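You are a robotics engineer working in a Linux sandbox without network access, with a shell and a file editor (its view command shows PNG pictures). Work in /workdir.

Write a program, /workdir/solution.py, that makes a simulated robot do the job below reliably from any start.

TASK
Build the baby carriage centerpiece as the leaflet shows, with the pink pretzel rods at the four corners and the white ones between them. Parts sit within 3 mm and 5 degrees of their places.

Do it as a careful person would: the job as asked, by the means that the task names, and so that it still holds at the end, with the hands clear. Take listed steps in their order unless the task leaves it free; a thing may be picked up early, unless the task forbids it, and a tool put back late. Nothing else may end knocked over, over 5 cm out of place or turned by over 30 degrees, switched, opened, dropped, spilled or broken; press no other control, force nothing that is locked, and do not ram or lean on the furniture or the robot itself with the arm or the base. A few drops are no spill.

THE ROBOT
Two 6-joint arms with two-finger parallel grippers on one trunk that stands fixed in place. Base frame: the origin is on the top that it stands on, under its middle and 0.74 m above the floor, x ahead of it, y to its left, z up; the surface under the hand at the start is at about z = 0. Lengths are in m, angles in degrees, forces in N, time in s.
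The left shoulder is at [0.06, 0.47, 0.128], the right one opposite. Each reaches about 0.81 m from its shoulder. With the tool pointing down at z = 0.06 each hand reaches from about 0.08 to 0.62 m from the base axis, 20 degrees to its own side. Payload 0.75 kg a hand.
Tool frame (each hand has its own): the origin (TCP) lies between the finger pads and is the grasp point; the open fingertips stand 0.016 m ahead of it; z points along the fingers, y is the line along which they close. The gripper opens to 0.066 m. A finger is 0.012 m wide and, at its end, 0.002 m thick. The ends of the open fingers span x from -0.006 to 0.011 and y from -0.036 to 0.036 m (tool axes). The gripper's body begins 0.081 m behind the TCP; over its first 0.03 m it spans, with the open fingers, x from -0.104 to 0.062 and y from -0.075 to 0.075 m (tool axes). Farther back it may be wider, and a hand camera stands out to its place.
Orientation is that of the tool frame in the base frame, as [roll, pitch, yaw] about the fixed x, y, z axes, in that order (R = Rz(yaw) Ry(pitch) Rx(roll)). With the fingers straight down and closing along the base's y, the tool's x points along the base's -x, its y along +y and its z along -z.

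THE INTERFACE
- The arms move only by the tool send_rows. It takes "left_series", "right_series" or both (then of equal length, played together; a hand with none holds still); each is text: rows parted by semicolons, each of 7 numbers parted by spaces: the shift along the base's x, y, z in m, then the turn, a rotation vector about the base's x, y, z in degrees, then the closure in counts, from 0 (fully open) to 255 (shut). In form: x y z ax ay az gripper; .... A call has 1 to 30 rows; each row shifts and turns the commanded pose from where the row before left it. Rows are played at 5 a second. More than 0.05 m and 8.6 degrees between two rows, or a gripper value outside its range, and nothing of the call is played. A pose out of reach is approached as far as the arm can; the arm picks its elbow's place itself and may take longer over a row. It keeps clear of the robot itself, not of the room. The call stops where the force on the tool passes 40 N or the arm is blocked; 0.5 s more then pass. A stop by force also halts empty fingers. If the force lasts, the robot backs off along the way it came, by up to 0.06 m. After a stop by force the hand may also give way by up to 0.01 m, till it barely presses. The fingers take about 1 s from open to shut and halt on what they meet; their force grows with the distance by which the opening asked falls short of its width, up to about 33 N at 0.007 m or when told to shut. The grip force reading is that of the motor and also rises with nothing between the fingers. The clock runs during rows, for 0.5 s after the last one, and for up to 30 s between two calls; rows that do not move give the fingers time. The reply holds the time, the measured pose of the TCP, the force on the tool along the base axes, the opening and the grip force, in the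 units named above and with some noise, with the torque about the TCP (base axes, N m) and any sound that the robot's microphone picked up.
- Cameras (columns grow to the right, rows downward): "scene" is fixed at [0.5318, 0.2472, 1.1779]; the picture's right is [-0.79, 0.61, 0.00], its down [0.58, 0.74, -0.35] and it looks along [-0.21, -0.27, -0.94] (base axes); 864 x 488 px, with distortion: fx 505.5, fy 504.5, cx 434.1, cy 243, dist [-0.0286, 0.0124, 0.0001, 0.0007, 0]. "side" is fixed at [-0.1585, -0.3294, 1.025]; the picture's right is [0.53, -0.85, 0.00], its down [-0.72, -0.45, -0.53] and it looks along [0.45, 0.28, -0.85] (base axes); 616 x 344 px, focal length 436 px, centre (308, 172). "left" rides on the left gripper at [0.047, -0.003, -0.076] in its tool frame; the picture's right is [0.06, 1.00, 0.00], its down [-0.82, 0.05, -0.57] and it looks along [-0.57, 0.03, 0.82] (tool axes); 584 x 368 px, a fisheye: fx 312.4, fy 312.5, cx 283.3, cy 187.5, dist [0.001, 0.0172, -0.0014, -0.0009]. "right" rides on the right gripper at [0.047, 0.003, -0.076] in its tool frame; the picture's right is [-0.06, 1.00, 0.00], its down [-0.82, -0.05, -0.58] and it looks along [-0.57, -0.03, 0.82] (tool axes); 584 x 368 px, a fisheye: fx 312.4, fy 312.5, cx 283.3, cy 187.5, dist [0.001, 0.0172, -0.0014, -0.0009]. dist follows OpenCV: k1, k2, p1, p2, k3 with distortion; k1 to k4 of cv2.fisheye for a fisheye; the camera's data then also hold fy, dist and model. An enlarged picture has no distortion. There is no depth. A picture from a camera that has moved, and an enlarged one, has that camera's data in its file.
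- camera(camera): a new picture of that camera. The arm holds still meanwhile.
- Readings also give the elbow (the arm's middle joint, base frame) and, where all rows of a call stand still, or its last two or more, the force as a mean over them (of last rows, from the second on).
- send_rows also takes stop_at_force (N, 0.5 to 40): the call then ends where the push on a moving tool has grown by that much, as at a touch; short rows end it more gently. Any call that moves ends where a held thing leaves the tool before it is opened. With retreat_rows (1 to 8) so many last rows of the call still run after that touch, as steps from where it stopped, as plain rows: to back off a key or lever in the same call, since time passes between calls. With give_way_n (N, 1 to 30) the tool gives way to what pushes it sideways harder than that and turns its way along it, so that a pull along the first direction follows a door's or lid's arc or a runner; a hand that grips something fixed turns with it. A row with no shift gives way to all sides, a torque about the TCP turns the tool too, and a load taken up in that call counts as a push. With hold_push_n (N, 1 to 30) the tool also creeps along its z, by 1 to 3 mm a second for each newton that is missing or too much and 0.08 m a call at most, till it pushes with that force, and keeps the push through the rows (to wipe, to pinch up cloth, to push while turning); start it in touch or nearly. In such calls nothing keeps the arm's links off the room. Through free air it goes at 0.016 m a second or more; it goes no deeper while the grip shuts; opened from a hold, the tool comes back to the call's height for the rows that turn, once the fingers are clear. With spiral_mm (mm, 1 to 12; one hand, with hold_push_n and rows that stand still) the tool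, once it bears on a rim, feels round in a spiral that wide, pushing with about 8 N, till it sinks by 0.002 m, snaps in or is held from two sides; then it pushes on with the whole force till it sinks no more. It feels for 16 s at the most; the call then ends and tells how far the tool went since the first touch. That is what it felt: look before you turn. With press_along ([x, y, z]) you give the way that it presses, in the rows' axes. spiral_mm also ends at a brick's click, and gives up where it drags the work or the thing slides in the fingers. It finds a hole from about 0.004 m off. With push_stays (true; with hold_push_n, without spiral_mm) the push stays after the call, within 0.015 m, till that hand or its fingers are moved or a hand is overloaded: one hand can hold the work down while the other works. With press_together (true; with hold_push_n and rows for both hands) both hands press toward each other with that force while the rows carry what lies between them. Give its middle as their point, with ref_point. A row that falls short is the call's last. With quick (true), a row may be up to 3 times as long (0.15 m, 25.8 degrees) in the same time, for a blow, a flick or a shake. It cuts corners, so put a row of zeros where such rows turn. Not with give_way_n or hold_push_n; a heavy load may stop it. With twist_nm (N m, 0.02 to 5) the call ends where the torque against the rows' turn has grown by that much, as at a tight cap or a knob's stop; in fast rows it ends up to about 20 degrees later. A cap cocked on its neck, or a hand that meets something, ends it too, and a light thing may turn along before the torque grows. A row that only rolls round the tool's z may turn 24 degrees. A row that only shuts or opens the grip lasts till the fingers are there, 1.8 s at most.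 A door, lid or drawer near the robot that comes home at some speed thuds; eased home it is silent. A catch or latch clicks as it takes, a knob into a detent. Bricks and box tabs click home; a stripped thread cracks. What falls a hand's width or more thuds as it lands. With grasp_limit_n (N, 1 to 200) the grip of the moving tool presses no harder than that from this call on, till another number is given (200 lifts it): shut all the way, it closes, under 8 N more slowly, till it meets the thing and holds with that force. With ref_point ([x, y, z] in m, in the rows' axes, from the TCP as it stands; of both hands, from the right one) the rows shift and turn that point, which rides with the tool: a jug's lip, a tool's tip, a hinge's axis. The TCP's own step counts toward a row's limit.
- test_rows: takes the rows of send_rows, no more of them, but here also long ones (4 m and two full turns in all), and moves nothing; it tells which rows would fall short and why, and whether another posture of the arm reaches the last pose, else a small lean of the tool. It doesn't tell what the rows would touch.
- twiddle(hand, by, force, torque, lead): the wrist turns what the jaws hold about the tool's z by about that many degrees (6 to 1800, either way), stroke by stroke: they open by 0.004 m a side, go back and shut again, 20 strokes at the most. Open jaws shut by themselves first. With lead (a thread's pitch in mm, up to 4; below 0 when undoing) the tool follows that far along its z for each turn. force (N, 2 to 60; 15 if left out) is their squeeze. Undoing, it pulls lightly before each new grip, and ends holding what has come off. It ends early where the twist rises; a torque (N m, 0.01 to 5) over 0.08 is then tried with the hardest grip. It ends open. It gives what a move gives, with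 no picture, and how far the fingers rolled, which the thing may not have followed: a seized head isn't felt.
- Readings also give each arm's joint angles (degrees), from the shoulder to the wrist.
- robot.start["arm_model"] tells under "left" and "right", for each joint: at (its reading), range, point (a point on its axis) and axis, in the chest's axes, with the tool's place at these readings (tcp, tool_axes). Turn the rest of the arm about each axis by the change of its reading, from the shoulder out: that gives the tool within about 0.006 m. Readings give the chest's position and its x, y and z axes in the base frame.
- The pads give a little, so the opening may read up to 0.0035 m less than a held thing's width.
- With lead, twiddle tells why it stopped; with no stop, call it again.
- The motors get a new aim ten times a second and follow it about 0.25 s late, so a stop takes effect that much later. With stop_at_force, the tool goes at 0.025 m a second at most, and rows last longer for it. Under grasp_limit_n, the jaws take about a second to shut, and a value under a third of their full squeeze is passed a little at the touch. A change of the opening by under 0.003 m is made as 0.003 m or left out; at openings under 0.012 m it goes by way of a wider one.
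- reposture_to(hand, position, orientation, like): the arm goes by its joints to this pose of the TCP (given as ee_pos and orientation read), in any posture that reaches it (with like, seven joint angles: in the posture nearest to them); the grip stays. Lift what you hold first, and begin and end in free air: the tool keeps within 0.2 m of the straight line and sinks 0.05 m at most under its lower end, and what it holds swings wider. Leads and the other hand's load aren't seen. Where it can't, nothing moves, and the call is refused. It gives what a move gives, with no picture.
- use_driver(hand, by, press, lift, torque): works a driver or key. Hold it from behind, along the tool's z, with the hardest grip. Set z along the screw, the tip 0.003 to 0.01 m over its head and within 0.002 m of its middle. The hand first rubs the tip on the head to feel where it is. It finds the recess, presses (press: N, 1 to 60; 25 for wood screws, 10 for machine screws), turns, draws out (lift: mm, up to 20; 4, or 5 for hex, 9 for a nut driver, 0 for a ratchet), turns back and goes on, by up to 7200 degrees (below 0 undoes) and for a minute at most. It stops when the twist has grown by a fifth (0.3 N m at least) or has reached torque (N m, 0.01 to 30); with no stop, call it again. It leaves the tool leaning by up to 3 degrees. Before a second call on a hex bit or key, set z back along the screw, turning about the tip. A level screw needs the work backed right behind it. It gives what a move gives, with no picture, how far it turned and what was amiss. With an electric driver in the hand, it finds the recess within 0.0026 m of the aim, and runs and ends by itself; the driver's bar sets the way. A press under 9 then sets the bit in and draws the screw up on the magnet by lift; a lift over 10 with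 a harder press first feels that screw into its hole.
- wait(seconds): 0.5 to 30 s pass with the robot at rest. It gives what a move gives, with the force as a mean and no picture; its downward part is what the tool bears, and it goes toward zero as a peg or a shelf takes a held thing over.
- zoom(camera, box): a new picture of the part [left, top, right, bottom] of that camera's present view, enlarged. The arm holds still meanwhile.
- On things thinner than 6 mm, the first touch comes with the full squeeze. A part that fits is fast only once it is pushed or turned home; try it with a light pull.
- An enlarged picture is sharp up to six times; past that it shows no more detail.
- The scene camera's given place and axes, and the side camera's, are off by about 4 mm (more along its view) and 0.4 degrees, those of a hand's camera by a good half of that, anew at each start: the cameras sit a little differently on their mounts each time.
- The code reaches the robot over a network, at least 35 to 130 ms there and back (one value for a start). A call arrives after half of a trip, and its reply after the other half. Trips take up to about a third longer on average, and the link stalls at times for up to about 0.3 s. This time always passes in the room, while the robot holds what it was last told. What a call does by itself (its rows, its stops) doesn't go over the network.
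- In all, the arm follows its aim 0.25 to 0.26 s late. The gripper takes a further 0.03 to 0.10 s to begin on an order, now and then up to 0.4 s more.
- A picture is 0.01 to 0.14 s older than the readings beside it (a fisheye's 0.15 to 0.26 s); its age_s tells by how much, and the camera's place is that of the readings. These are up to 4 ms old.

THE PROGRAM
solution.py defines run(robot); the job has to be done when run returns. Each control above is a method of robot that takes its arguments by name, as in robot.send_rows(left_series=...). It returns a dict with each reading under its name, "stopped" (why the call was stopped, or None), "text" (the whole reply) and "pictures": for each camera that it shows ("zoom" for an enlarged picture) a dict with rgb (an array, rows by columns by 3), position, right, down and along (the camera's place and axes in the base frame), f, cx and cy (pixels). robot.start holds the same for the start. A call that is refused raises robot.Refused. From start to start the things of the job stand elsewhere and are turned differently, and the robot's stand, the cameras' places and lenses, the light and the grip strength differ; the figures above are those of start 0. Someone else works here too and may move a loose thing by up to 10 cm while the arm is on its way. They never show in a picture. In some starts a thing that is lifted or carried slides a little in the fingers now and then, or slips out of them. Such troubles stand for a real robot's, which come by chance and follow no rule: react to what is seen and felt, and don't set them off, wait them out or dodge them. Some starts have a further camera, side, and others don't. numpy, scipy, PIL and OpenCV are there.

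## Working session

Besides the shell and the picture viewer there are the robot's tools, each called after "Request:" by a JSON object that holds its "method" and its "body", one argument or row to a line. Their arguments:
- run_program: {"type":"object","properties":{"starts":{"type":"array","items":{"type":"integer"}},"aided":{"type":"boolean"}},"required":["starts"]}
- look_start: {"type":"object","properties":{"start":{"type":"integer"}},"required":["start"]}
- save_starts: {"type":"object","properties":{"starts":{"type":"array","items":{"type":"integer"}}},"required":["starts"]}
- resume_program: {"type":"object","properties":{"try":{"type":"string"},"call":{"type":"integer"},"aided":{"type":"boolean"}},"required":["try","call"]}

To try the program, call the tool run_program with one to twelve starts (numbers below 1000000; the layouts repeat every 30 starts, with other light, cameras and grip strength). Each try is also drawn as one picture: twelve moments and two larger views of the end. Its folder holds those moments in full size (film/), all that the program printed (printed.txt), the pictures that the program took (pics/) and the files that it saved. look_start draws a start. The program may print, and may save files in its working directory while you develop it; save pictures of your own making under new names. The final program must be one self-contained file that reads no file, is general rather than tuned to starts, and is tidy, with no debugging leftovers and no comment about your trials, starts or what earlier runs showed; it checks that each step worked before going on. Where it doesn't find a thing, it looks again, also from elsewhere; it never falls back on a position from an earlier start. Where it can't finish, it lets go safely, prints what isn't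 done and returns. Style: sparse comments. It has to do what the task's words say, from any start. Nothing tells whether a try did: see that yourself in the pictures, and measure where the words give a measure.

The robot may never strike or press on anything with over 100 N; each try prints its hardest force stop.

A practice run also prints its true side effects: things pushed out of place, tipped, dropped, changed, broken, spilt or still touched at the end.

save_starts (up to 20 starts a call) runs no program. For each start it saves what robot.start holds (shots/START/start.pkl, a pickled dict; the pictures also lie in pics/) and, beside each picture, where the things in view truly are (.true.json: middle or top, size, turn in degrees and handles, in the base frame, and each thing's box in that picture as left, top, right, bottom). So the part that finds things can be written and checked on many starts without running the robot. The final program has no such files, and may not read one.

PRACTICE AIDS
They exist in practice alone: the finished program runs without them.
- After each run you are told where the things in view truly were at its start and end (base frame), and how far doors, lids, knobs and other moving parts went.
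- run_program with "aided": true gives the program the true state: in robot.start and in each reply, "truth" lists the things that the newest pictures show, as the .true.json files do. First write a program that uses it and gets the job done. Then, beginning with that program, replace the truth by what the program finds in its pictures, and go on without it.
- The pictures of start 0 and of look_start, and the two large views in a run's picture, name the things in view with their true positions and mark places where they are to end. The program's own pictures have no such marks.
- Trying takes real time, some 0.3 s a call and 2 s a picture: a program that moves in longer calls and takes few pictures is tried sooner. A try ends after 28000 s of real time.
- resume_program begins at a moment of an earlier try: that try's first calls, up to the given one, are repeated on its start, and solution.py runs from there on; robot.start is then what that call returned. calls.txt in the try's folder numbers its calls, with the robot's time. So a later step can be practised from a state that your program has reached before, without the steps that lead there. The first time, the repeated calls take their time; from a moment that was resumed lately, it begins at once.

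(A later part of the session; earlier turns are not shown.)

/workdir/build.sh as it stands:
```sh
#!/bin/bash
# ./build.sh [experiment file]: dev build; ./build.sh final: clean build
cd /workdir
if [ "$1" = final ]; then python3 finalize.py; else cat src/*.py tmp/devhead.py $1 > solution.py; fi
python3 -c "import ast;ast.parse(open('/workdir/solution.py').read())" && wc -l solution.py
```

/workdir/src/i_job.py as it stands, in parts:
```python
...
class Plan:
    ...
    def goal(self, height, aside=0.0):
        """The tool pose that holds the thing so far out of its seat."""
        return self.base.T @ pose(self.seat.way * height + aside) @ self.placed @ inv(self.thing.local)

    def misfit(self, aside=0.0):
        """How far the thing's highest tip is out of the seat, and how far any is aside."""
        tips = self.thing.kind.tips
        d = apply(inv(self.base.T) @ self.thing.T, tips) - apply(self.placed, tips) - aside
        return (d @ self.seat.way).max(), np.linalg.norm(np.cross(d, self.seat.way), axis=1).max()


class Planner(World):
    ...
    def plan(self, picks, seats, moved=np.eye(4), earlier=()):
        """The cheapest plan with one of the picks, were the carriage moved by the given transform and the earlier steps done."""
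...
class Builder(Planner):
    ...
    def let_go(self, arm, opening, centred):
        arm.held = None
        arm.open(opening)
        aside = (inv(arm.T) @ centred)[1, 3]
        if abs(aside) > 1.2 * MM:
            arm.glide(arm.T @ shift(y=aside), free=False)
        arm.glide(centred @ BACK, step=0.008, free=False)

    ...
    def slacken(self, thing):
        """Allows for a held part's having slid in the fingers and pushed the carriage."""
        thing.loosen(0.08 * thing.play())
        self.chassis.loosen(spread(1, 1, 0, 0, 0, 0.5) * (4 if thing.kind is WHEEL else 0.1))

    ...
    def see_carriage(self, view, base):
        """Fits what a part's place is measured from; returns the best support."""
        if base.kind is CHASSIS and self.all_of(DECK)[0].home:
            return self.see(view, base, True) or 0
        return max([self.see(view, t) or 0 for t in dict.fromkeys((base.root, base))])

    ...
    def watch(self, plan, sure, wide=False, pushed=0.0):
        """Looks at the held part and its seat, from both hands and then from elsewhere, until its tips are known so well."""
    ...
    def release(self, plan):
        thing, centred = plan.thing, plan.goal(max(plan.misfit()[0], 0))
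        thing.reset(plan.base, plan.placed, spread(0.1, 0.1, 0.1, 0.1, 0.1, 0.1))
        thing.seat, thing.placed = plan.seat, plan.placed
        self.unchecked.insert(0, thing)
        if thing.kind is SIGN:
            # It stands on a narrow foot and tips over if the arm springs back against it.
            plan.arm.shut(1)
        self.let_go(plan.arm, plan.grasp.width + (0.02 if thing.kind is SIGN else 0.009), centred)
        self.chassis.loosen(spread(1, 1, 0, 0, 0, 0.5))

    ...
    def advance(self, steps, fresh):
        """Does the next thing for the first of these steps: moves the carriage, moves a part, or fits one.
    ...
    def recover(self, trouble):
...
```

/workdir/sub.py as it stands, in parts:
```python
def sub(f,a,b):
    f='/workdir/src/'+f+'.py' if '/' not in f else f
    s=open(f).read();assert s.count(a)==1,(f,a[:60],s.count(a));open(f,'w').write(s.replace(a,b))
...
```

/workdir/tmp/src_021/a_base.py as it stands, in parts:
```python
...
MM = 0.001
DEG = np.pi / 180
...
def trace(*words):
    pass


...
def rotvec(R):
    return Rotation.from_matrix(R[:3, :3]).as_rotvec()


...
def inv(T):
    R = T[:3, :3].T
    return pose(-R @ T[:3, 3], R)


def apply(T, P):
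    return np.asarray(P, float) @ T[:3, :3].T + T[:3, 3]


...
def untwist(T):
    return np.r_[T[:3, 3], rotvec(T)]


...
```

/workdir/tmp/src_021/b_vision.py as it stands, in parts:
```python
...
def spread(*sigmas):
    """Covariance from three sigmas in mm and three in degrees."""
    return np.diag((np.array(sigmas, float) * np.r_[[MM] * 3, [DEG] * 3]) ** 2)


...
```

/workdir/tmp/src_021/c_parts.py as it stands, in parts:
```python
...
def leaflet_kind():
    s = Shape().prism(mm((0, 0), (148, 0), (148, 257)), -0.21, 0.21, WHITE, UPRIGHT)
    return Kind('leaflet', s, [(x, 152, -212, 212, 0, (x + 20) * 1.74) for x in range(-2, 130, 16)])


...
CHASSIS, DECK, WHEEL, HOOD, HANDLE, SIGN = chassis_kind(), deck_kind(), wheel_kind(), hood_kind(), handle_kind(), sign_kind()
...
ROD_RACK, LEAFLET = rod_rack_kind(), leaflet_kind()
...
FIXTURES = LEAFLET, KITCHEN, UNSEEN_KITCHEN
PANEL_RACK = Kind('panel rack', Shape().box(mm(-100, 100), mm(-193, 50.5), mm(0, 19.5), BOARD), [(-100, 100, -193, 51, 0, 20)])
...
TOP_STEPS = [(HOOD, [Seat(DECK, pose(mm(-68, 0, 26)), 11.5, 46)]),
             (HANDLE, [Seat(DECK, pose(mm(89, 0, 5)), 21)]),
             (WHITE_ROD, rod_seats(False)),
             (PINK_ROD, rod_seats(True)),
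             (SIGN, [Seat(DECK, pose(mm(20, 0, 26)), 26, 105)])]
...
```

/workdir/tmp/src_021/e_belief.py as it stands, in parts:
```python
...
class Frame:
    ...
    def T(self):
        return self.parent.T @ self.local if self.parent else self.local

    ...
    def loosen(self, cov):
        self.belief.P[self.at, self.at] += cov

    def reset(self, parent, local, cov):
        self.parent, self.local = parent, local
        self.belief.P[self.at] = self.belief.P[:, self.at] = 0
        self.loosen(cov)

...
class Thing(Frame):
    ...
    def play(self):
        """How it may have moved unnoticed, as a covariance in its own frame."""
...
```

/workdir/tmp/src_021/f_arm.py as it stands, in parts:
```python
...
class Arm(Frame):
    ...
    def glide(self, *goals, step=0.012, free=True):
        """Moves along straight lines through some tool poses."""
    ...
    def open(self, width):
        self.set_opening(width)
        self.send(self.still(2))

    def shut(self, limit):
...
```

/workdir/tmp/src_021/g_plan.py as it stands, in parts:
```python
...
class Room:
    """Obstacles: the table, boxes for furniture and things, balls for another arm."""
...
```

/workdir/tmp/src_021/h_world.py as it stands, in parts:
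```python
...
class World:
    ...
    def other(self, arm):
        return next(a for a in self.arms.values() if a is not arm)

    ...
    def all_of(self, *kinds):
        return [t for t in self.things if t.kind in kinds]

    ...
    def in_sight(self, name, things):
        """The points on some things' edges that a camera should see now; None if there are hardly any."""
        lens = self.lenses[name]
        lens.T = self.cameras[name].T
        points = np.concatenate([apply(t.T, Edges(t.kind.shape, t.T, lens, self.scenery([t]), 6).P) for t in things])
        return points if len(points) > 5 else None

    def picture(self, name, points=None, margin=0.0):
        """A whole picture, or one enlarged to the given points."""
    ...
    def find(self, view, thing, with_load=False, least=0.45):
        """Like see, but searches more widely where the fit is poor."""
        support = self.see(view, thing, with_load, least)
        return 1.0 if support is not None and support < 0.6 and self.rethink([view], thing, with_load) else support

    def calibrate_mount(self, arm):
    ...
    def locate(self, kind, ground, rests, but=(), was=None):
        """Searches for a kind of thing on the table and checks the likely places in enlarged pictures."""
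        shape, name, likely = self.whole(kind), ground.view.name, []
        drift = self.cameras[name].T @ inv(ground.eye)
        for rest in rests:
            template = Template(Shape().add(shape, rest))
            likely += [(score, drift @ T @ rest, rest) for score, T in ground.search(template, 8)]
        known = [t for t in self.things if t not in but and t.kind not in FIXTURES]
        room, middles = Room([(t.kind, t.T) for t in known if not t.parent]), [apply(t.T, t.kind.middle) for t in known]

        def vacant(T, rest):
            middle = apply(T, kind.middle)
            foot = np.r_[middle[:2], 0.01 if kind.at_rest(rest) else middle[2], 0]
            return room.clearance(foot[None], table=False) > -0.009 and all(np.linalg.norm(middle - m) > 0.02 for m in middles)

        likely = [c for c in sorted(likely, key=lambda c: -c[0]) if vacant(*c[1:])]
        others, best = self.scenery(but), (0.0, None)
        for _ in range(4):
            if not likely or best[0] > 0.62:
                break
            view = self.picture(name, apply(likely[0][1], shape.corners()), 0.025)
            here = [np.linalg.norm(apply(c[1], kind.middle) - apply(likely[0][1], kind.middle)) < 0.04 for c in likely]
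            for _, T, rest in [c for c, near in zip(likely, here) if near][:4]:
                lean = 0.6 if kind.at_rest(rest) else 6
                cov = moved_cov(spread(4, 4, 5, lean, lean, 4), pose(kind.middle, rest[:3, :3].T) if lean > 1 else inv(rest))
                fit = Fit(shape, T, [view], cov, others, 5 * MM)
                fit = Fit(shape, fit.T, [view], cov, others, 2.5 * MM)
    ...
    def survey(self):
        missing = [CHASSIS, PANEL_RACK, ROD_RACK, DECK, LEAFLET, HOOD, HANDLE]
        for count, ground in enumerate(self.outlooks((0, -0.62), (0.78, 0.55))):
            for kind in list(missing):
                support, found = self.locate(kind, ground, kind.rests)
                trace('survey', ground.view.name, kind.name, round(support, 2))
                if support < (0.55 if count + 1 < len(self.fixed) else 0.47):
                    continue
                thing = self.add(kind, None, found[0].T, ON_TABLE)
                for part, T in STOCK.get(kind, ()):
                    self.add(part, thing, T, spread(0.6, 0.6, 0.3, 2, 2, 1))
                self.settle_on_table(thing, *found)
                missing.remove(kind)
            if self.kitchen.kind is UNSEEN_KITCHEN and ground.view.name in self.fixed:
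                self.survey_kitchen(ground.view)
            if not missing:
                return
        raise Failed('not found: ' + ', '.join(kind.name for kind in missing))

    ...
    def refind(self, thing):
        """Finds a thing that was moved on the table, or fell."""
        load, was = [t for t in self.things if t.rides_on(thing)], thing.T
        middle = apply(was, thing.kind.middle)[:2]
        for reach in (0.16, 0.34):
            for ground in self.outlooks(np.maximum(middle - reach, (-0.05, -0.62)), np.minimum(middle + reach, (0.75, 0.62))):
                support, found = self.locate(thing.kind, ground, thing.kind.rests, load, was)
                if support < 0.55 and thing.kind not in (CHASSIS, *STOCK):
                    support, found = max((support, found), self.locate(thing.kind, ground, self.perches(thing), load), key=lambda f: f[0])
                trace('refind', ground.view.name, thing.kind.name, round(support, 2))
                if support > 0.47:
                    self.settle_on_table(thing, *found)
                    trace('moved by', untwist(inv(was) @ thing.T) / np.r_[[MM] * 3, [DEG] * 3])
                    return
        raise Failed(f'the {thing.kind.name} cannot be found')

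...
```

```bash
cd /workdir && cat tmp/t59.py; cat restore.py; cat src/e_belief.py | sed -n 60,134p; cat shots/*/pics/000_scene.true.json 2>/dev/null | head -c 1500; ls shots | head -30
```

```text
from rv import *
import re
for d in sorted(glob.glob('runs/02[01]_*')):
    run=d[5:];L=load(run)
    lines=[l for l in open(d+'/trace.txt') if ' fit ' not in l]
    last=None;done=set();after=False
    for l in lines:
        if ' watch ' in l: last=l
        if re.search(' (plan|touch up) ',l): after='sign' in l
        if 'inspect sign' in l and last and last not in done and after:
            done.add(last);n=int(last.split()[0]);m=int(l.split()[0])
            calls=[e for e in L if e[0]=='call' and n<e[1]<=m and e[2]=='send_rows']
            side='left' if 'left_series' in calls[0][3] else 'right'
            f=[e[2] for e in L if e[0]=='fit' and e[1]<=n and e[2]['kind']=='sign'][-1];S=f['T'];a=f['arms'][side];T=fk(side,a[0]+a[1])
            g=inv(S)@T
            print(run,n,'pre',re.findall(r'\[([^\]]*)\]',last)[3],'tcp',g[:3,3]/MM,'back',-g[:3,2],'w',[round(c[4][side+'_gripper_width']/MM,1) for c in calls if side+'_series' in c[3]][:5],'->',re.findall(r'\[([^\]]*)\]',l)[0].split()[3:5])
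"""restore(run,n): a Builder whose things are as believed at call n of a logged run"""
from state import *
def restore(run,n,L=None):
    L=L or load(run);f=[e[2] for e in L if e[0]=='fit' and e[1]<=n][-1]
    last=[e[2] for e in L if e[0]=='locate' and e[1]<=n]
    w=Builder(Fake(0));w.things=[]
    for nm,T in f['things']:
        if nm=='kitchen': w.kitchen=w.add(KITCHEN,None,ortho(T),spread(0,4,0,0,0,0));continue
        t=w.add(KINDS[nm],None,ortho(T),spread(.3,.3,.3,.2,.2,.2))
        t.rest=min(t.kind.rests,key=lambda R:np.linalg.norm(R[2,:3]-t.T[2,:3]))
    for stage in (BODY_STEPS,[DECK_STEP],WHEEL_STEPS.values(),TOP_STEPS):
        for kind,seats in stage:
            for s in seats:
                base=w.all_of(s.base)[0]
                for t in w.all_of(kind):
                    if not t.parent and np.linalg.norm(apply(t.T,kind.middle)-apply(base.T@s.T,kind.middle))<.012:
                        loc=inv(base.T)@t.T;t.reset(base,loc,spread(.3,.3,.3,.2,.2,.2));t.seat,t.home=s,True
                        t.placed=min((s.T@S for S in kind.turns+[turn(EZ,np.pi)]*(kind is DECK)),key=lambda P:gap(P,loc)[1])
    for rack,parts in STOCK.items():
        r=w.all_of(rack)[0]
        for t in w.things:
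            if not t.parent and t is not r and any(np.linalg.norm((r.T@T)[:3,3]-t.T[:3,3])<.008 for _,T in parts): t.reset(r,inv(r.T)@t.T,spread(.3,.3,.3,.2,.2,.2))
    for a in w.arms.values(): a.q=PARKED.copy()
    w.chance,w.unchecked,w.shoves=np.random.default_rng(0),[],0
    return w
def plot(w,extra=(),path='tmp/a.png',s=900):
    im=np.full((int(.8*s),int(1.3*s),3),255,np.uint8);P=lambda p:(int((.65-p[1])*s),int((.7-p[0])*s))
    for k,T,col in [(t.kind,t.T,(0,0,0)) for t in w.things]+[(k,T,(0,0,255)) for k,T in extra]:
        for b in k.boxes:
            c=apply(T,np.array([(x,y,z) for x in b[0] for y in b[1] for z in b[2]]));h=cv2.convexHull(np.array([P(p) for p in c]))
            cv2.polylines(im,[h],True,col,1)
    for sh in SHOULDER.values(): cv2.circle(im,P(sh),8,(255,0,0),2)
    return im

    @property
    def T(self):
        return self.parent.T @ self.local if self.parent else self.local

    def sensitivity(self):
        S = self.parent.sensitivity() if self.parent else np.zeros((6, len(self.belief.P)))
        S[:, self.at] = adjoint(self.T)
        return S

    def correct(self, step):
        self.local = self.local @ twist(step)

    def loosen(self, cov):
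        self.belief.P[self.at, self.at] += cov

    def reset(self, parent, local, cov):
        self.parent, self.local = parent, local
        self.belief.P[self.at] = self.belief.P[:, self.at] = 0
        self.loosen(cov)

    def attach(self, parent):
        H, P = self.belief.link(parent, self), self.belief.P
        self.parent, self.local = parent, inv(parent.T) @ self.T if parent else self.T
        P[self.at] = H @ P
        P[:, self.at] = P @ H.T

    def rides_on(self, other):
        return self is other or bool(self.parent) and self.parent.rides_on(other)


class Thing(Frame):
    def __init__(self, belief, kind, parent, local, cov):
        super().__init__(belief, parent, local, cov)
        self.kind, self.rest, self.origin = kind, np.eye(4), None
        self.seat, self.placed, self.home = None, None, False
        self.setbacks, self.shunned = 0, []

    @property
    def root(self):
        return self.parent.root if isinstance(self.parent, Thing) else self

    @property
    def steady(self):
        return self.kind in (CHASSIS, DECK, HOOD, *STOCK) and self.kind.at_rest(self.rest)

    def play(self):
        """How it may have moved unnoticed, as a covariance in its own frame."""
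        if self.seat:
            way = np.r_[self.local[:3, :3].T @ self.seat.way, 0, 0, 0]
            return spread(0.6, 0.6, 0.6, 2, 2, 2) + np.outer(way, way) * (4 * MM) ** 2
        if isinstance(self.parent, Thing):
            return spread(1.5, 1.5, 1, 3, 3, 3)
        if self.parent:
            return moved_cov(spread(5, 0.3, 5, 1.5, 8, 1.5), inv(self.local) @ pose(PAD))
        about = pose(self.kind.middle, self.rest[:3, :3].T)
        return moved_cov(spread(6, 6, 0.1, 0.05, 0.05, 3) if self.steady else spread(5, 5, 5, 7, 14, 5), about)


class Missing(Failed):
    def __init__(self, thing):
        super().__init__(f'the {thing.kind.name} is not where it was')
        self.thing = thing


class Stuck(Missing):
    def __init__(self, thing):
        Failed.__init__(self, f'there is no way to fit the {thing.kind.name}')
        self.thing = thing


class Dropped(Failed):
    def __init__(self, thing):
        super().__init__(f'the {thing.kind.name} slipped out of the fingers')
        self.thing = thing
{"time_s": 0.0, "things": [{"name": "carriage chassis", "centre": [0.307, -0.012, 0.056], "size": [0.19, 0.144, 0.112], "yaw": -140.0, "tilt": 0, "foot_top_z": [0.0, 0.112], "box": [404, 226, 475, 320]}, {"name": "long side panel", "centre": [0.338, 0.28, 0.035], "size": [0.163, 0.004, 0.054], "yaw": -65.0, "tilt": 0, "foot_top_z": [0.008, 0.062], "box": [477, 367, 549, 406]}, {"name": "short end panel", "centre": [0.27, 0.303, 0.035], "size": [0.069, 0.004, 0.054], "yaw": -65.0, "tilt": 0, "foot_top_z": [0.008, 0.062], "box": [526, 366, 559, 384]}, {"name": "long side panel", "centre": [0.385, 0.302, 0.035], "size": [0.163, 0.004, 0.054], "yaw": -65.0, "tilt": 0, "foot_top_z": [0.008, 0.062], "box": [467, 389, 539, 428]}, {"name": "short end panel", "centre":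 [0.312, 0.213, 0.035], "size": [0.069, 0.004, 0.054], "yaw": -65.0, "tilt": 0, "foot_top_z": [0.008, 0.062], "box": [485, 345, 517, 364]}, {"name": "carriage wheel", "centre": [0.186, 0.259, 0.035], "size": [0.055, 0.012, 0.055], "yaw": -65.0, "tilt": 0, "foot_top_z": [0.008, 0.063], "box": [544, 328, 569, 344]}, {"name": "carriage wheel", "centre": [0.223, 0.177, 0.035], "size": [0.055, 0.012, 0.055], "yaw": -65.0, "tilt": 0, "foot_top_z": [0.008, 0.063], "box": [508, 310, 532, 326]}, {"name": "carriage wheel", "centre": [0.226, 0.278, 0.035], "size": [0.055, 0.012, 0.055], "yaw": -65.0, "tilt": 0, "foot_top_z": [0.008, 0.063], "box": [536, 346, 562, 362]}, {"name": "carriage wheel", "centre": [0.264, 0.196, 0.035], "s0
1
10
11
12
13
14
15
16
17
18
19
2
3
4
5
6
7
8
9
```

```bash
cd /workdir && ./py tmp/t59.py 2>&1 | tail -70
```

```text
020_start61 990 pre 0.86 0.01 0.37 tcp [  1.22  -2.15 147.28] back [ 0.87 -0.    0.49] w [27.0, 27.0, 27.0] -> ['0.21', '2.65']
020_start61 1015 pre  0.47 -0.27  0.05 tcp [  2.46  -0.22 146.26] back [ 0.5  -0.    0.87] w [27.0, 27.0] -> ['1.63', '2.79']
020_start61 1041 pre -0.25  0.21 -0.04 tcp [  2.84  -0.31 145.91] back [ 0.51 -0.01  0.86] w [27.0, 27.0] -> ['0.1', '0.03']
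020_start64 1179 pre -0.26 -0.1   0.27 tcp [ -3.78   0.14 143.85] back [-0.76 -0.    0.65] w [27.4, 27.4] -> ['-0.01', '-2.84']
020_start64 1204 pre -0.12  0.23 -0.21 tcp [ -3.57  -0.11 148.66] back [-0.26 -0.01  0.96] w [27.2, 27.2] -> ['0.16', '-2.83']
020_start64 1230 pre -0.46  0.08 -0.12 tcp [ -4.07  -0.09 147.09] back [-0.26 -0.01  0.97] w [27.0, 27.0] -> ['-1.', '2.74']
020_start64 1284 pre  0.31 -0.26  0.13 tcp [ -3.65  -0.11 144.74] back [-0.76 -0.    0.65] w [27.2, 27.2, 27.2] -> ['-0.23', '0.06']
020_start66 1443 pre -0.23  0.43  0.3  tcp [ -4.47   0.02 144.97] back [-0.61  0.    0.79] w [27.3, 27.3] -> ['0.78', '2.68']
020_start66 1468 pre  0.09 -0.24 -0.09 tcp [ -3.29   0.19 150.33] back [-0.27  0.01  0.96] w [27.3, 27.3] -> ['0.17', '-2.83']
020_start66 1496 pre -0.09  0.08  0.01 tcp [  3.19  -0.1  150.99] back [-0.26 -0.    0.97] w [27.3, 27.3] -> ['0.33', '0.42']
020_start68 1062 pre -0.16 -0.13 -0.27 tcp [  4.02   0.03 152.24] back [-0.73 -0.    0.68] w [27.4, 27.4, 66.0] -> ['0.08', '-0.28']
020_start69 1146 pre -0.01 -0.12 -0.08 tcp [ -4.89   0.1  153.84] back [0.86 0.   0.51] w [27.4, 27.4] -> ['-0.05', '0.01']
020_start74 1002 pre -0.29 -0.09  0.13 tcp [ -2.14   0.05 141.19] back [-0.88 -0.01  0.47] w [27.1, 27.1] -> ['0.04', '0.28']
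020_start79 1040 pre -0.04  0.44 -0.15 tcp [ -2.98   0.32 145.12] back [-0.76  0.    0.65] w [27.3, 27.3] -> ['-0.17', '-2.85']
020_start79 1066 pre -0.05  0.28  0.06 tcp [  2.76  -0.01 152.11] back [-0.5  -0.    0.87] w [27.3, 27.3] -> ['2.14', '0.']
020_start79 1089 pre -0.04 -0.31 -0.07 tcp [  3.49  -0.   151.45] back [-0.51 -0.01  0.86] w [27.3, 27.3] -> ['-0.21', '-0.16']
021_start60 1050 pre  0.1  -0.24  0.43 tcp [  2.44   0.11 146.44] back [ 0.71 -0.    0.7 ] w [6.2, 27.2, 27.2] -> ['-2.24', '-2.81']
021_start60 1078 pre -0.11  0.07  0.11 tcp [  3.52  -0.31 147.47] back [ 0.5  -0.    0.87] w [6.1, 27.1, 27.1] -> ['-0.82', '1.31']
021_start60 1107 pre -0.78  0.15 -0.06 tcp [  2.76  -0.7  148.18] back [ 0.5  -0.02  0.87] w [6.7, 26.6, 26.6, 26.6] -> ['0.28', '2.7']
021_start60 1161 pre -0.1   0.07  0.38 tcp [  3.57  -0.13 146.05] back [ 0.72 -0.    0.69] w [6.7, 6.7, 26.6, 26.6] -> ['2.12', '0.07']
021_start60 1191 pre  0.04 -0.13 -0.09 tcp [  3.92  -0.25 149.23] back [0.5  0.01 0.86] w [6.1, 27.1, 27.1] -> ['0.15', '0.13']
021_start62 1176 pre -0.06  0.84  0.2  tcp [ -2.74   0.23 143.62] back [-0.76  0.    0.66] w [6.7, 26.7, 26.7, 26.7] -> ['2.31', '-1.91']
021_start62 1204 pre  0.22 -0.22  0.   tcp [  2.89   0.08 150.9 ] back [-0.5   0.    0.87] w [6.7, 26.7, 26.7] -> ['0.17', '-2.88']
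021_start62 1228 pre  0.21 -0.53  0.11 tcp [  3.07   0.13 149.56] back [-0.5   0.    0.87] w [6.7, 26.7, 26.7] -> ['1.66', '-0.02']
021_start63 1200 pre -0.2   0.1   0.01 tcp [  2.14  -0.14 138.41] back [0.98 0.   0.2 ] w [6.0, 27.0, 27.0] -> ['0.18', '-0.15']
021_start65 888 pre -0.05 -0.16 -0.06 tcp [  1.92  -0.01 147.88] back [0.71 0.01 0.71] w [6.7, 6.7, 26.7, 26.7] -> ['-2.29', '-0.19']
021_start65 916 pre -0.14  0.04  0.32 tcp [  1.51  -0.1  146.8 ] back [ 0.5  -0.    0.87] w [6.7, 6.7, 26.7, 26.7] -> ['0.1', '2.67']
021_start65 944 pre  0.36 -0.18  0.1  tcp [  2.94  -0.17 147.16] back [ 0.5  -0.    0.87] w [6.2, 27.1, 27.1, 27.1] -> ['0.86', '-2.7']
021_start65 1009 pre -0.38 -0.16 -0.   tcp [  2.76   0.18 146.9 ] back [0.73 0.   0.68] w [6.0, 26.9, 26.9] -> ['-2.23', '-2.99']
021_start65 1037 pre -0.03 -0.04  0.24 tcp [  3.23  -0.06 147.41] back [ 0.49 -0.01  0.87] w [6.2, 27.1, 27.1] -> ['0.', '-0.55']
021_start65 1206 pre -0.01 -0.09 -0.09 tcp [  2.65  -0.21 148.15] back [ 0.5  -0.01  0.86] w [6.7, 6.7, 26.7, 26.7] -> ['-0.37', '-2.61']
021_start65 1247 pre -0.04 -0.26 -0.09 tcp [  1.43  -0.09 147.7 ] back [ 0.71 -0.    0.71] w [6.7, 6.7, 26.7, 26.7] -> ['-0.64', '-1.71']
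021_start70 1122 pre  0.02 -0.05  0.03 tcp [ -0.53  -0.23 151.14] back [ 0.71 -0.    0.7 ] w [6.8, 6.8, 26.7, 26.7] -> ['0.83', '0.34']
021_start71 958 pre -1.11  0.29  1.31 tcp [ -5.     0.91 153.65] back [ 0.7  -0.03  0.71] w [5.9, 27.0, 27.0, 27.0] -> ['-0.02', '-2.9']
021_start71 984 pre -0.02 -0.76 -0.15 tcp [ -2.58   0.04 152.95] back [0.52 0.   0.86] w [5.9, 27.0, 27.0] -> ['0.03', '-0.1']
021_start72 1054 pre  0.14 -0.35 -0.22 tcp [ -1.84   0.04 147.94] back [-0.5  -0.    0.87] w [6.7, 6.7, 26.9, 26.9] -> ['-1.79', '-0.06']
021_start72 1078 pre  0.01  0.12 -0.44 tcp [  3.6   -0.01 150.3 ] back [-0.26 -0.    0.97] w [6.7, 6.7, 26.9, 26.9] -> ['0.15', '-0.16']
021_start73 991 pre  0.29 -0.39  0.15 tcp [ -3.04  -0.23 148.24] back [-0.52 -0.01  0.85] w [6.7, 26.6, 26.6] -> ['0.13', '2.64']
021_start73 1018 pre -0.21  0.08  0.01 tcp [  2.55   0.14 151.21] back [-0.26  0.01  0.97] w [6.7, 26.6, 26.6] -> ['-1.69', '-2.56']
021_start73 1044 pre -0.03  0.19 -0.05 tcp [  2.85   0.02 150.02] back [-0.26 -0.    0.97] w [6.1, 27.2, 27.2] -> ['-2.1', '2.69']
021_start73 1100 pre  0.28 -0.22  0.41 tcp [ -1.6   -0.01 147.42] back [-0.52 -0.01  0.85] w [6.7, 26.6, 26.6] -> ['0.', '-0.13']
021_start75 1155 pre 0.01 0.18 0.   tcp [ -2.52  -0.15 149.21] back [-0.7  -0.01  0.71] w [6.7, 26.7, 26.7] -> ['0.02', '-2.71']
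021_start75 1181 pre  0.18 -0.05  0.11 tcp [  4.15  -0.07 150.04] back [-0.5   0.    0.86] w [6.7, 26.7, 26.7] -> ['2.37', '1.25']
021_start75 1206 pre -0.1  -0.08 -0.07 tcp [  2.69  -0.14 153.1 ] back [-0.5  -0.01  0.86] w [6.7, 26.7, 26.7, 26.7] -> ['1.81', '0.05']
021_start76 952 pre  0.5  -0.57  0.09 tcp [  2.13   0.13 153.23] back [-0.73 -0.    0.68] w [6.8, 6.8, 26.7, 26.7] -> ['0.27', '1.01']
021_start77 1086 pre  0.42 -0.14  0.26 tcp [  2.49  -0.12 150.12] back [-0.91 -0.    0.4 ] w [6.6, 26.7, 26.7] -> ['-2.19', '0.09']
021_start77 1114 pre 0.32 0.12 0.35 tcp [ -2.81  -0.18 143.58] back [-0.5   0.    0.86] w [6.6, 26.7, 26.7] -> ['-0.2', '0.55']
021_start78 961 pre  0.02 -0.15  0.1  tcp [  0.79  -0.05 146.13] back [0.79 0.   0.61] w [6.3, 27.3, 27.3] -> ['0.01', '-1.56']
021_start78 1024 pre -0.17  0.15  0.08 tcp [ -1.87   0.07 150.98] back [0.51 0.01 0.86] w [6.1, 27.1, 27.1] -> ['0.02', '2.85']
021_start78 1048 pre -0.12  0.25 -0.08 tcp [ -3.87   0.14 149.67] back [0.26 0.01 0.97] w [6.3, 27.3, 27.3] -> ['-1.51', '0.53']
```

```bash
cd /workdir && cat sub.py && cat > tmp/e1.py <<'EOF'
from sub import *
sub('i_job','''        if thing.kind is SIGN:
            # It stands on a narrow foot and tips over if the arm springs back against it.
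            plan.arm.shut(1)
''','')
sub('h_world','''        known = [t for t in self.things if t not in but and t.kind not in FIXTURES]
        room, middles = Room([(t.kind, t.T) for t in known if not t.parent]), [apply(t.T, t.kind.middle) for t in known]
''','''        known = [t for t in self.things if t not in but and t is not self.kitchen]
        room, middles = Room([(t.kind, t.T) for t in known if not t.parent]), [apply(t.T, t.kind.middle) for t in known]
''')
sub('h_world','best[0] > 0.62:','best[0] > 0.75:')
sub('h_world','missing = [CHASSIS, PANEL_RACK, ROD_RACK, DECK, LEAFLET, HOOD, HANDLE]','missing = [LEAFLET, CHASSIS, PANEL_RACK, ROD_RACK, DECK, HOOD, HANDLE]')
sub('c_parts','[(x, 152, -212, 212, 0, (x + 20) * 1.74) for x in range(-2, 130, 16)]','[(x, 152, -212, 212, -20, (x + 20) * 1.74) for x in range(-2, 130, 16)]')
EOF
./py tmp/e1.py; cat src/g_plan.py | sed -n 1,80p; cat src/d_search.py; ls tmp/*search* tmp/x_*
```

```text
def sub(f,a,b):
    f='/workdir/src/'+f+'.py' if '/' not in f else f
    s=open(f).read();assert s.count(a)==1,(f,a[:60],s.count(a));open(f,'w').write(s.replace(a,b))
def cut(f,a,b,new):
    """replace from the start of a up to the start of b (None = end of file)"""
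    f='/workdir/src/'+f+'.py' if '/' not in f else f
    s=open(f).read();assert s.count(a)==1,(f,a[:60],s.count(a));i=s.index(a);j=len(s) if b is None else s.index(b,i+1)
    open(f,'w').write(s[:i]+new+s[j:])


# ---------------------------------------------------------------- planning

# The leaning mast, the things at the table's far side and the arms' bases, with the berth that the robot gives itself.
FURNITURE = mm(((-57, 57), (-57, 57), (0, 75)), ((740, 1200), (-600, 600), (0, 150)),
               *[((-0.28 * z - 55, -0.28 * z + 22), (-26, 26), (z, z + 120)) for z in range(0, 720, 120)],
               *[((-50, x), (b * 470 - y, b * 470 + y), (0, z)) for b in SIDES
                 for x, y, z in ((170, 110, 25), (168, 50, 90), (145, 82, 90), (120, 62, 170))])


def posture_cost(q):
    if q is None or (q < Q_LOW + 4 * DEG).any() or (q > Q_HIGH - 4 * DEG).any() or q[2] < 40 * DEG or q[4] < 15 * DEG:
        return np.inf
    d = q / DEG
    over = np.array([(56 - d[2]) / 10, (d[2] - 150) / 15, (30 - d[4]) / 12, (d[4] - 112) / 8, (abs(d[3]) - 70) / 60,
                     (abs(d[5]) - 150) / 20, (-45 - d[1]) / 30])
    return (np.maximum(over, 0) ** 2).sum()


def arm_balls(side, q, hand):
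    """Balls over the whole arm; hand holds those that ride with the tool."""
    frames = chain(side, q)
    elbow, wrist = frames[2][:3, 3], frames[4][:3, 3]
    links = [np.r_[elbow + s * (wrist - elbow), 0.045] for s in (0, 0.2, 0.4, 0.6, 0.8)]
    links += [np.r_[apply(frames[1], (0, y, UPPER)), 0.026] for y in (-0.02, 0.02)]
    return np.r_[np.c_[apply(frames[-1], hand[:, :3]), hand[:, 3]], links]


def carried(kind, in_hand):
    return np.c_[apply(in_hand, kind.points), np.zeros(len(kind.points))]


class Room:
    """Obstacles: the table, boxes for furniture and things, balls for another arm."""

    def __init__(self, things, balls=None):
        parts = [(FURNITURE, np.eye(4))] + [(kind.boxes, T) for kind, T in things]
        self.R = np.concatenate([[T[:3, :3]] * len(boxes) for boxes, T in parts])
        self.centre = np.concatenate([apply(T, boxes.mean(2)) for boxes, T in parts])
        self.half = np.concatenate([np.ptp(boxes, axis=2) / 2 for boxes, _ in parts])
        self.extent = np.einsum('nij,nj->ni', np.abs(self.R), self.half)
        self.balls = balls

    def clearance(self, balls, enough=0.04, table=True):
        P, r = balls[:, :3], balls[:, 3]
        low, high = (P - r[:, None]).min(0) - enough, (P + r[:, None]).max(0) + enough
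        least = min(enough, (P[:, 2] - r).min()) if table else enough
        near = ((self.centre + self.extent > low) & (self.centre - self.extent < high)).all(1)
        if near.any():
            d = np.abs((P - self.centre[near, None]) @ self.R[near]) - self.half[near, None]
            least = min(least, (np.sqrt((np.maximum(d, 0) ** 2).sum(2)) + np.minimum(d.max(2), 0) - r).min())
        if self.balls is not None:
            least = min(least, (cdist(P, self.balls[:, :3]) - r[:, None] - self.balls[:, 3]).min())
        return least


def span(steps):
    return np.linalg.norm(steps * (1, 1, 1, 0.4, 0.4, 0.2), axis=1)


def joint_line(side, a, b, step=0.02):
    """Postures from a (left out) to b, about one step of the hand apart."""
    sweep = np.abs(b - a) @ (0.45, 0.45, 0.35, 0.2, 0.2, 0.15)
    return [a + s * (b - a) for s in np.linspace(0, 1, int(sweep / step) + 2)[1:]]


def tool_line(side, q, goal, step=0.01):
    """Postures along the straight line to a tool pose, or None if it leaves the arm's reach."""
    start, path = fk(side, q), [q]
    distance, angle = gap(start, goal)
    for s in np.linspace(0, 1, int(max(distance, angle * 0.15) / step) + 2)[1:]:
        q = ik(side, blend(start, goal, s), path[-1])
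        if q is None or (q < Q_LOW).any() or (q > Q_HIGH).any() or q[2] < 28 * DEG:
            return None
        path.append(q)
    return path[1:]


class Router:


# ---------------------------------------------------------------- searching a picture for things on the table

CELL, LEVEL = 0.0025, 0.008
TINTS = {TEAL: (0, -1, 0), PINK: (0, 0.45, -0.8), WHITE: (0.6, 0, -0.4)}


class Template:
    """Edge and colour samples of a shape as seen from above."""

    def __init__(self, shape):
        centre, radius = shape.bounds
        self.centre, self.radius = np.r_[centre[:2], 0], np.linalg.norm((shape.corners() - centre)[:, :2], axis=1).max()
        eye = self.centre + (0.001, 0.002, 3.0)
        view = View(dict(rgb=np.zeros((1600, 1600, 3), np.uint8), position=eye, right=EX, down=-EY, along=-EZ, f=8000, cx=800, cy=800))
        e = Edges(shape, np.eye(4), view, step=8)
        rows = np.flatnonzero(np.abs(e.along[:, 2]) < 0.9)
        rows = rows[np.unique(np.linspace(0, len(rows) - 1, 110).astype(int))]
        self.edges = [(p - self.centre, np.arctan2(n[1], n[0]), tuple(CONTRAST[a, b]))
                      for p, n, a, b in zip(e.P[rows], e.across[rows], *e.paint[:, rows])]
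        spots = self.centre + np.c_[np.random.default_rng(0).uniform(-radius, radius, (6000, 2)), np.zeros(6000)]
        t, paint, _ = shape.cast(eye, unit(spots - eye))
        hits = eye + unit(spots - eye) * np.minimum(t, 9)[:, None] - self.centre
        self.spots = [(hits[i], p) for p in TINTS for i in np.flatnonzero(paint == p)[:min(24, (paint == p).sum() // 3)]]


class Ground:
    """A picture laid out on level planes over a patch of the table."""

    def __init__(self, view, low, high):
        self.view, self.eye, self.low, self.high = view, view.T, low, high
        c = np.log(view.rgb.astype(np.float32) + 24) @ OPPONENTS
        self.colours = cv2.GaussianBlur(c, (0, 0), max(0.5, 0.4 * CELL * view.f / max(view.T[2, 3], 0.2)))

    def plane(self, xs, ys, z):
        """The colours on a plane, and their gradients."""
        X, Y = np.meshgrid(xs, ys, indexing='ij')
        self.view.T = self.eye
        uv = self.view.pixels(np.c_[X.ravel(), Y.ravel(), np.full(X.size, z)]).reshape(X.shape + (2,))
        c = cv2.remap(self.colours, uv.astype(np.float32), None, cv2.INTER_LINEAR, borderMode=cv2.BORDER_REPLICATE)
        seen = self.view.inside(uv, 1)
        gx, gy = (cv2.Sobel(c, -1, i, 1 - i, ksize=3, scale=1 / (8 * 0.03)) * seen[..., None] for i in (0, 1))
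        return (c - np.median(c[seen][::7], 0) if seen.any() else c) * seen[..., None], gx, gy

    @staticmethod
    def edge_map(gx, gy, sector, contrast):
        c, s = float(np.cos(sector * np.pi / 12)), float(np.sin(sector * np.pi / 12))
        across, along = gx * c + gy * s, gx * s - gy * c
        g = np.maximum(cv2.transform(across * across - 3 * along * along, np.ones((1, 3))), 0)
        if any(contrast):
            g *= cv2.transform(across, np.array([contrast], float)) > 0
        return cv2.dilate((g / (g + 2) * 255).astype(np.uint8), np.ones((2, 2), np.uint8))

    def search(self, template, count):
        """The best few poses on the table, each with a score from 0 to 1."""
        m, found = int(template.radius / CELL) + 2, []
        xs, ys = (np.arange(a - m * CELL, b + m * CELL, CELL) for a, b in zip(self.low, self.high))
        nx, ny = len(xs) - 2 * m, len(ys) - 2 * m
        yaws = np.linspace(0, 2 * np.pi, int(np.clip(template.radius / CELL * 3.2, 36, 150)), endpoint=False)
        scores = np.zeros((len(yaws), nx, ny), np.uint16)

        def vote(k, p, layer):
            i, j = m + np.round(rot(EZ * yaws[k])[:2] @ p / CELL).astype(int)
            scores[k] += layer[i:i + nx, j:j + ny]

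        for level in {round(p[2] / LEVEL) for p, *_ in template.edges + template.spots}:
            (colours, gx, gy), maps = self.plane(xs, ys, level * LEVEL), {}
            for p, angle, contrast in [e for e in template.edges if round(e[0][2] / LEVEL) == level]:
                for k, yaw in enumerate(yaws):
                    key = round((angle + yaw) / np.pi * 12) % (24 if any(contrast) else 12), contrast
                    if key not in maps:
                        maps[key] = self.edge_map(gx, gy, *key)
                    vote(k, p, maps[key])
            for p, paint in [s for s in template.spots if round(s[0][2] / LEVEL) == level]:
                if paint not in maps:
                    maps[paint] = (np.clip(colours @ np.float32(TINTS[paint]) / 0.4, 0, 1) * 255).astype(np.uint8)
                for k in range(len(yaws)):
                    vote(k, p, maps[paint])
        for _ in range(count):
            k, i, j = np.unravel_index(scores.argmax(), scores.shape)
            T = flat(xs[i + m], ys[j + m], yaws[k]) @ pose(-template.centre)
            found.append((scores[k, i, j] / (255 * len(template.edges + template.spots)), T))
            near = (k + np.arange(-(len(yaws) // 14), len(yaws) // 14 + 1)) % len(yaws)
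            scores[near, max(i - 6, 0):i + 7, max(j - 6, 0):j + 7] = 0
        return found
tmp/t_search.py
tmp/x_cal.py
tmp/x_first.py
tmp/x_job.py
tmp/x_noise.py
tmp/x_self.py
tmp/x_set.py
```

```bash
cd /workdir && cat > tmp/e2.py <<'EOF'
from sub import *
sub('h_world','''        for reach in (0.16, 0.34):
''','''        for reach in (0.16, 0.34) if thing.setbacks < 3 else (0.34, 1.0)[thing.setbacks % 2:]:
''')
EOF
./py tmp/e2.py
cat > tmp/x_sign.py <<'EOF'

class Tester(Builder):
    @property
    def chassis(self):
        return self.all_of(DECK)[0]

    def gauge(self, plan, label, before):
        thing, base = plan.thing, plan.base
        thing.reset(base, thing.local, thing.play())
        sup = []
        for name in (self.other(plan.arm).side, plan.arm.side):
            if self.in_sight(name, [thing]) is None: continue
            view = self.picture(name, apply(thing.T, thing.kind.points), 0.03)
            self.see_carriage(view, base)
            sup.append(self.find(view, thing) or 0)
        S = base.T @ plan.placed
        trace('gauge', label, untwist(inv(plan.placed) @ thing.local) / np.r_[[MM] * 3, [DEG] * 3], np.array(sup),
              'hand', S[:3, :3].T @ (plan.arm.T[:3, 3] - before[:3, 3]) / MM, S[:3, :3].T @ rotvec(plan.arm.T[:3, :3] @ before[:3, :3].T) / DEG, plan.arm.width / MM)

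    def release(self, plan):
        arm, thing, mode = plan.arm, plan.thing, self.mode
        if mode in (2, 3):
            arm.glide(plan.goal(0.004), step=0.002, free=False)
            for _ in range(3):
                arm.glide(plan.goal(0.0012), step=0.002, free=False)
                self.slacken(thing); self.watch(plan, 0.4 * MM)
                if 0.0003 < plan.misfit()[0] < 0.0025 and plan.misfit()[1] < 0.001: break
        before, centred = arm.T, plan.goal(max(plan.misfit()[0], 0))
        local = inv(plan.base.T) @ thing.T
        trace('gauge', f'pre{mode}', untwist(inv(plan.placed) @ local) / np.r_[[MM] * 3, [DEG] * 3], 'back', -(inv(thing.T) @ arm.T)[:3, 2])
        thing.reset(plan.base, plan.placed, spread(0.1, 0.1, 0.1, 0.1, 0.1, 0.1))
        thing.seat, thing.placed, arm.held = plan.seat, plan.placed, None
        if mode in (1, 3):
            arm.open(0.0105)
            self.gauge(plan, 'ajar', before)
        arm.open(0.027)
        self.gauge(plan, 'open', before)
        self.gauge(plan, 'again', before)
        self.let_go(arm, 0.027, centred)
        self.gauge(plan, 'gone', before)
        self.chassis.loosen(spread(1, 1, 0, 0, 0, 0.5))


def main(robot):
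    b = Tester(robot)
    for arm in b.arms.values():
        b.calibrate_mount(arm)
    b.survey()
    sign, seats = b.all_of(SIGN)[0], TOP_STEPS[-1][1]
    b.shoves = 99
    for trial in range(13):
        b.mode = trial % 4
        sign.home, sign.setbacks = False, 1
        try:
            if not b.advance([(SIGN, seats)], False):
                print('no plan'); break
        except Failed as e:
            trace('TROUBLE', str(e))
            if isinstance(e, (Missing, Dropped)): b.recover(e)
EOF
./build.sh tmp/x_sign.py; cat tmp/fake.py | head -60
```

```text
2588 solution.py
"""kinematic dry run of the whole job"""
from dev import *
import dev, time
from t_search import truth
class Fake:
    class Refused(Exception): pass
    def __init__(s,n): s.start=pickle.load(open(f'shots/{n}/start.pkl','rb'))
def follow(s,path,free=True): s.q=np.array(path[-1])-s.offset; s.width=s.width if s.closure==255 else OPEN*(1-s.closure/255)
Arm.follow=follow; Arm.resync=lambda s:setattr(s,'astray',False)
def op(s,w): s.set_opening(w); s.width=min(w,OPEN)
Arm.open=op
def world(n):
    Builder.build.__globals__['trace']=lambda *a:0
    w=Builder(Fake(n));tr=truth(n)
    for k,T in tr.items():
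        if k is HANDLE: T=T@pose(-apply(k.rests[0],k.middle)*(1,1,0))@k.rests[0]
        if k is HANDLE and n==13: T=flat(.211,-.434,97*DEG,.019)@turn(EY,93*DEG)@pose(-HANDLE.middle)
        t=w.add(k,None,T,ON_TABLE);t.rest=k.rests[0]
        for p,S in STOCK.get(k,()): w.add(p,t,S,ON_TABLE)
    v=w.lenses['scene'];v.name='scene';w.survey_kitchen(v)
    for t in np.random.default_rng(n).permutation(w.all_of(WHITE_ROD))[:4]: t.kind=PINK_ROD
    for a in w.arms.values(): a.q=PARKED.copy()
    return w
def dry(n,verbose=False):
    w=world(n);t0=time.time();o=[]
    if len(w.things)<24: print(n,'incomplete',[t.kind.name for t in w.things if not t.parent]);return
    def tr(what,*a):
        if what=='shove': o.append(f'<{a[2][0]} {a[3][:4]} {a[0][0]:.2f},{a[0][1]:.2f},{a[1]:.0f}>')
        if what=='plan': o.append(f'{a[0][0]}{a[1][0]}{a[2]:.1f}')
        if what=='detour': o.append(f'[detour {a[0][:4]} {a[1]:.1f} {a[2]:.1f}]')
        if what=='TROUBLE':
            o.append('!'+a[0][-34:])
            if sum(x[0]=='!' for x in o)>2: raise KeyboardInterrupt
        if verbose and what in('vantage',): o.append(f'(h{a[3]:.1f})')
    Builder.build.__globals__['trace']=tr
    ci=w.close_in
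    def close_in(arm,thing,grasp):
        def shut(l): arm.width=grasp.width;arm.closure=255;return arm.width
        arm.shut=shut;ci(arm,thing,grasp)
    w.close_in=close_in;w.picture=lambda *a:1;w.rethink=lambda *a,**k:False;w.see=lambda *a,**k:1.0;w.doubt=lambda *a:0;w.in_sight=lambda *a:np.zeros((9,3))
    w.survey,w.calibrate_mount=lambda:0,lambda a:0
    try: w.build(); o.append('parked' if w.park_both() else 'NOPARK')
    except (Failed,KeyboardInterrupt) as e: o.append('FAILED')
    print(n,f'{time.time()-t0:.0f}s',*o,flush=True);return w
if __name__=='__main__':
    for n in map(int,sys.argv[1:]): dry(n)
```

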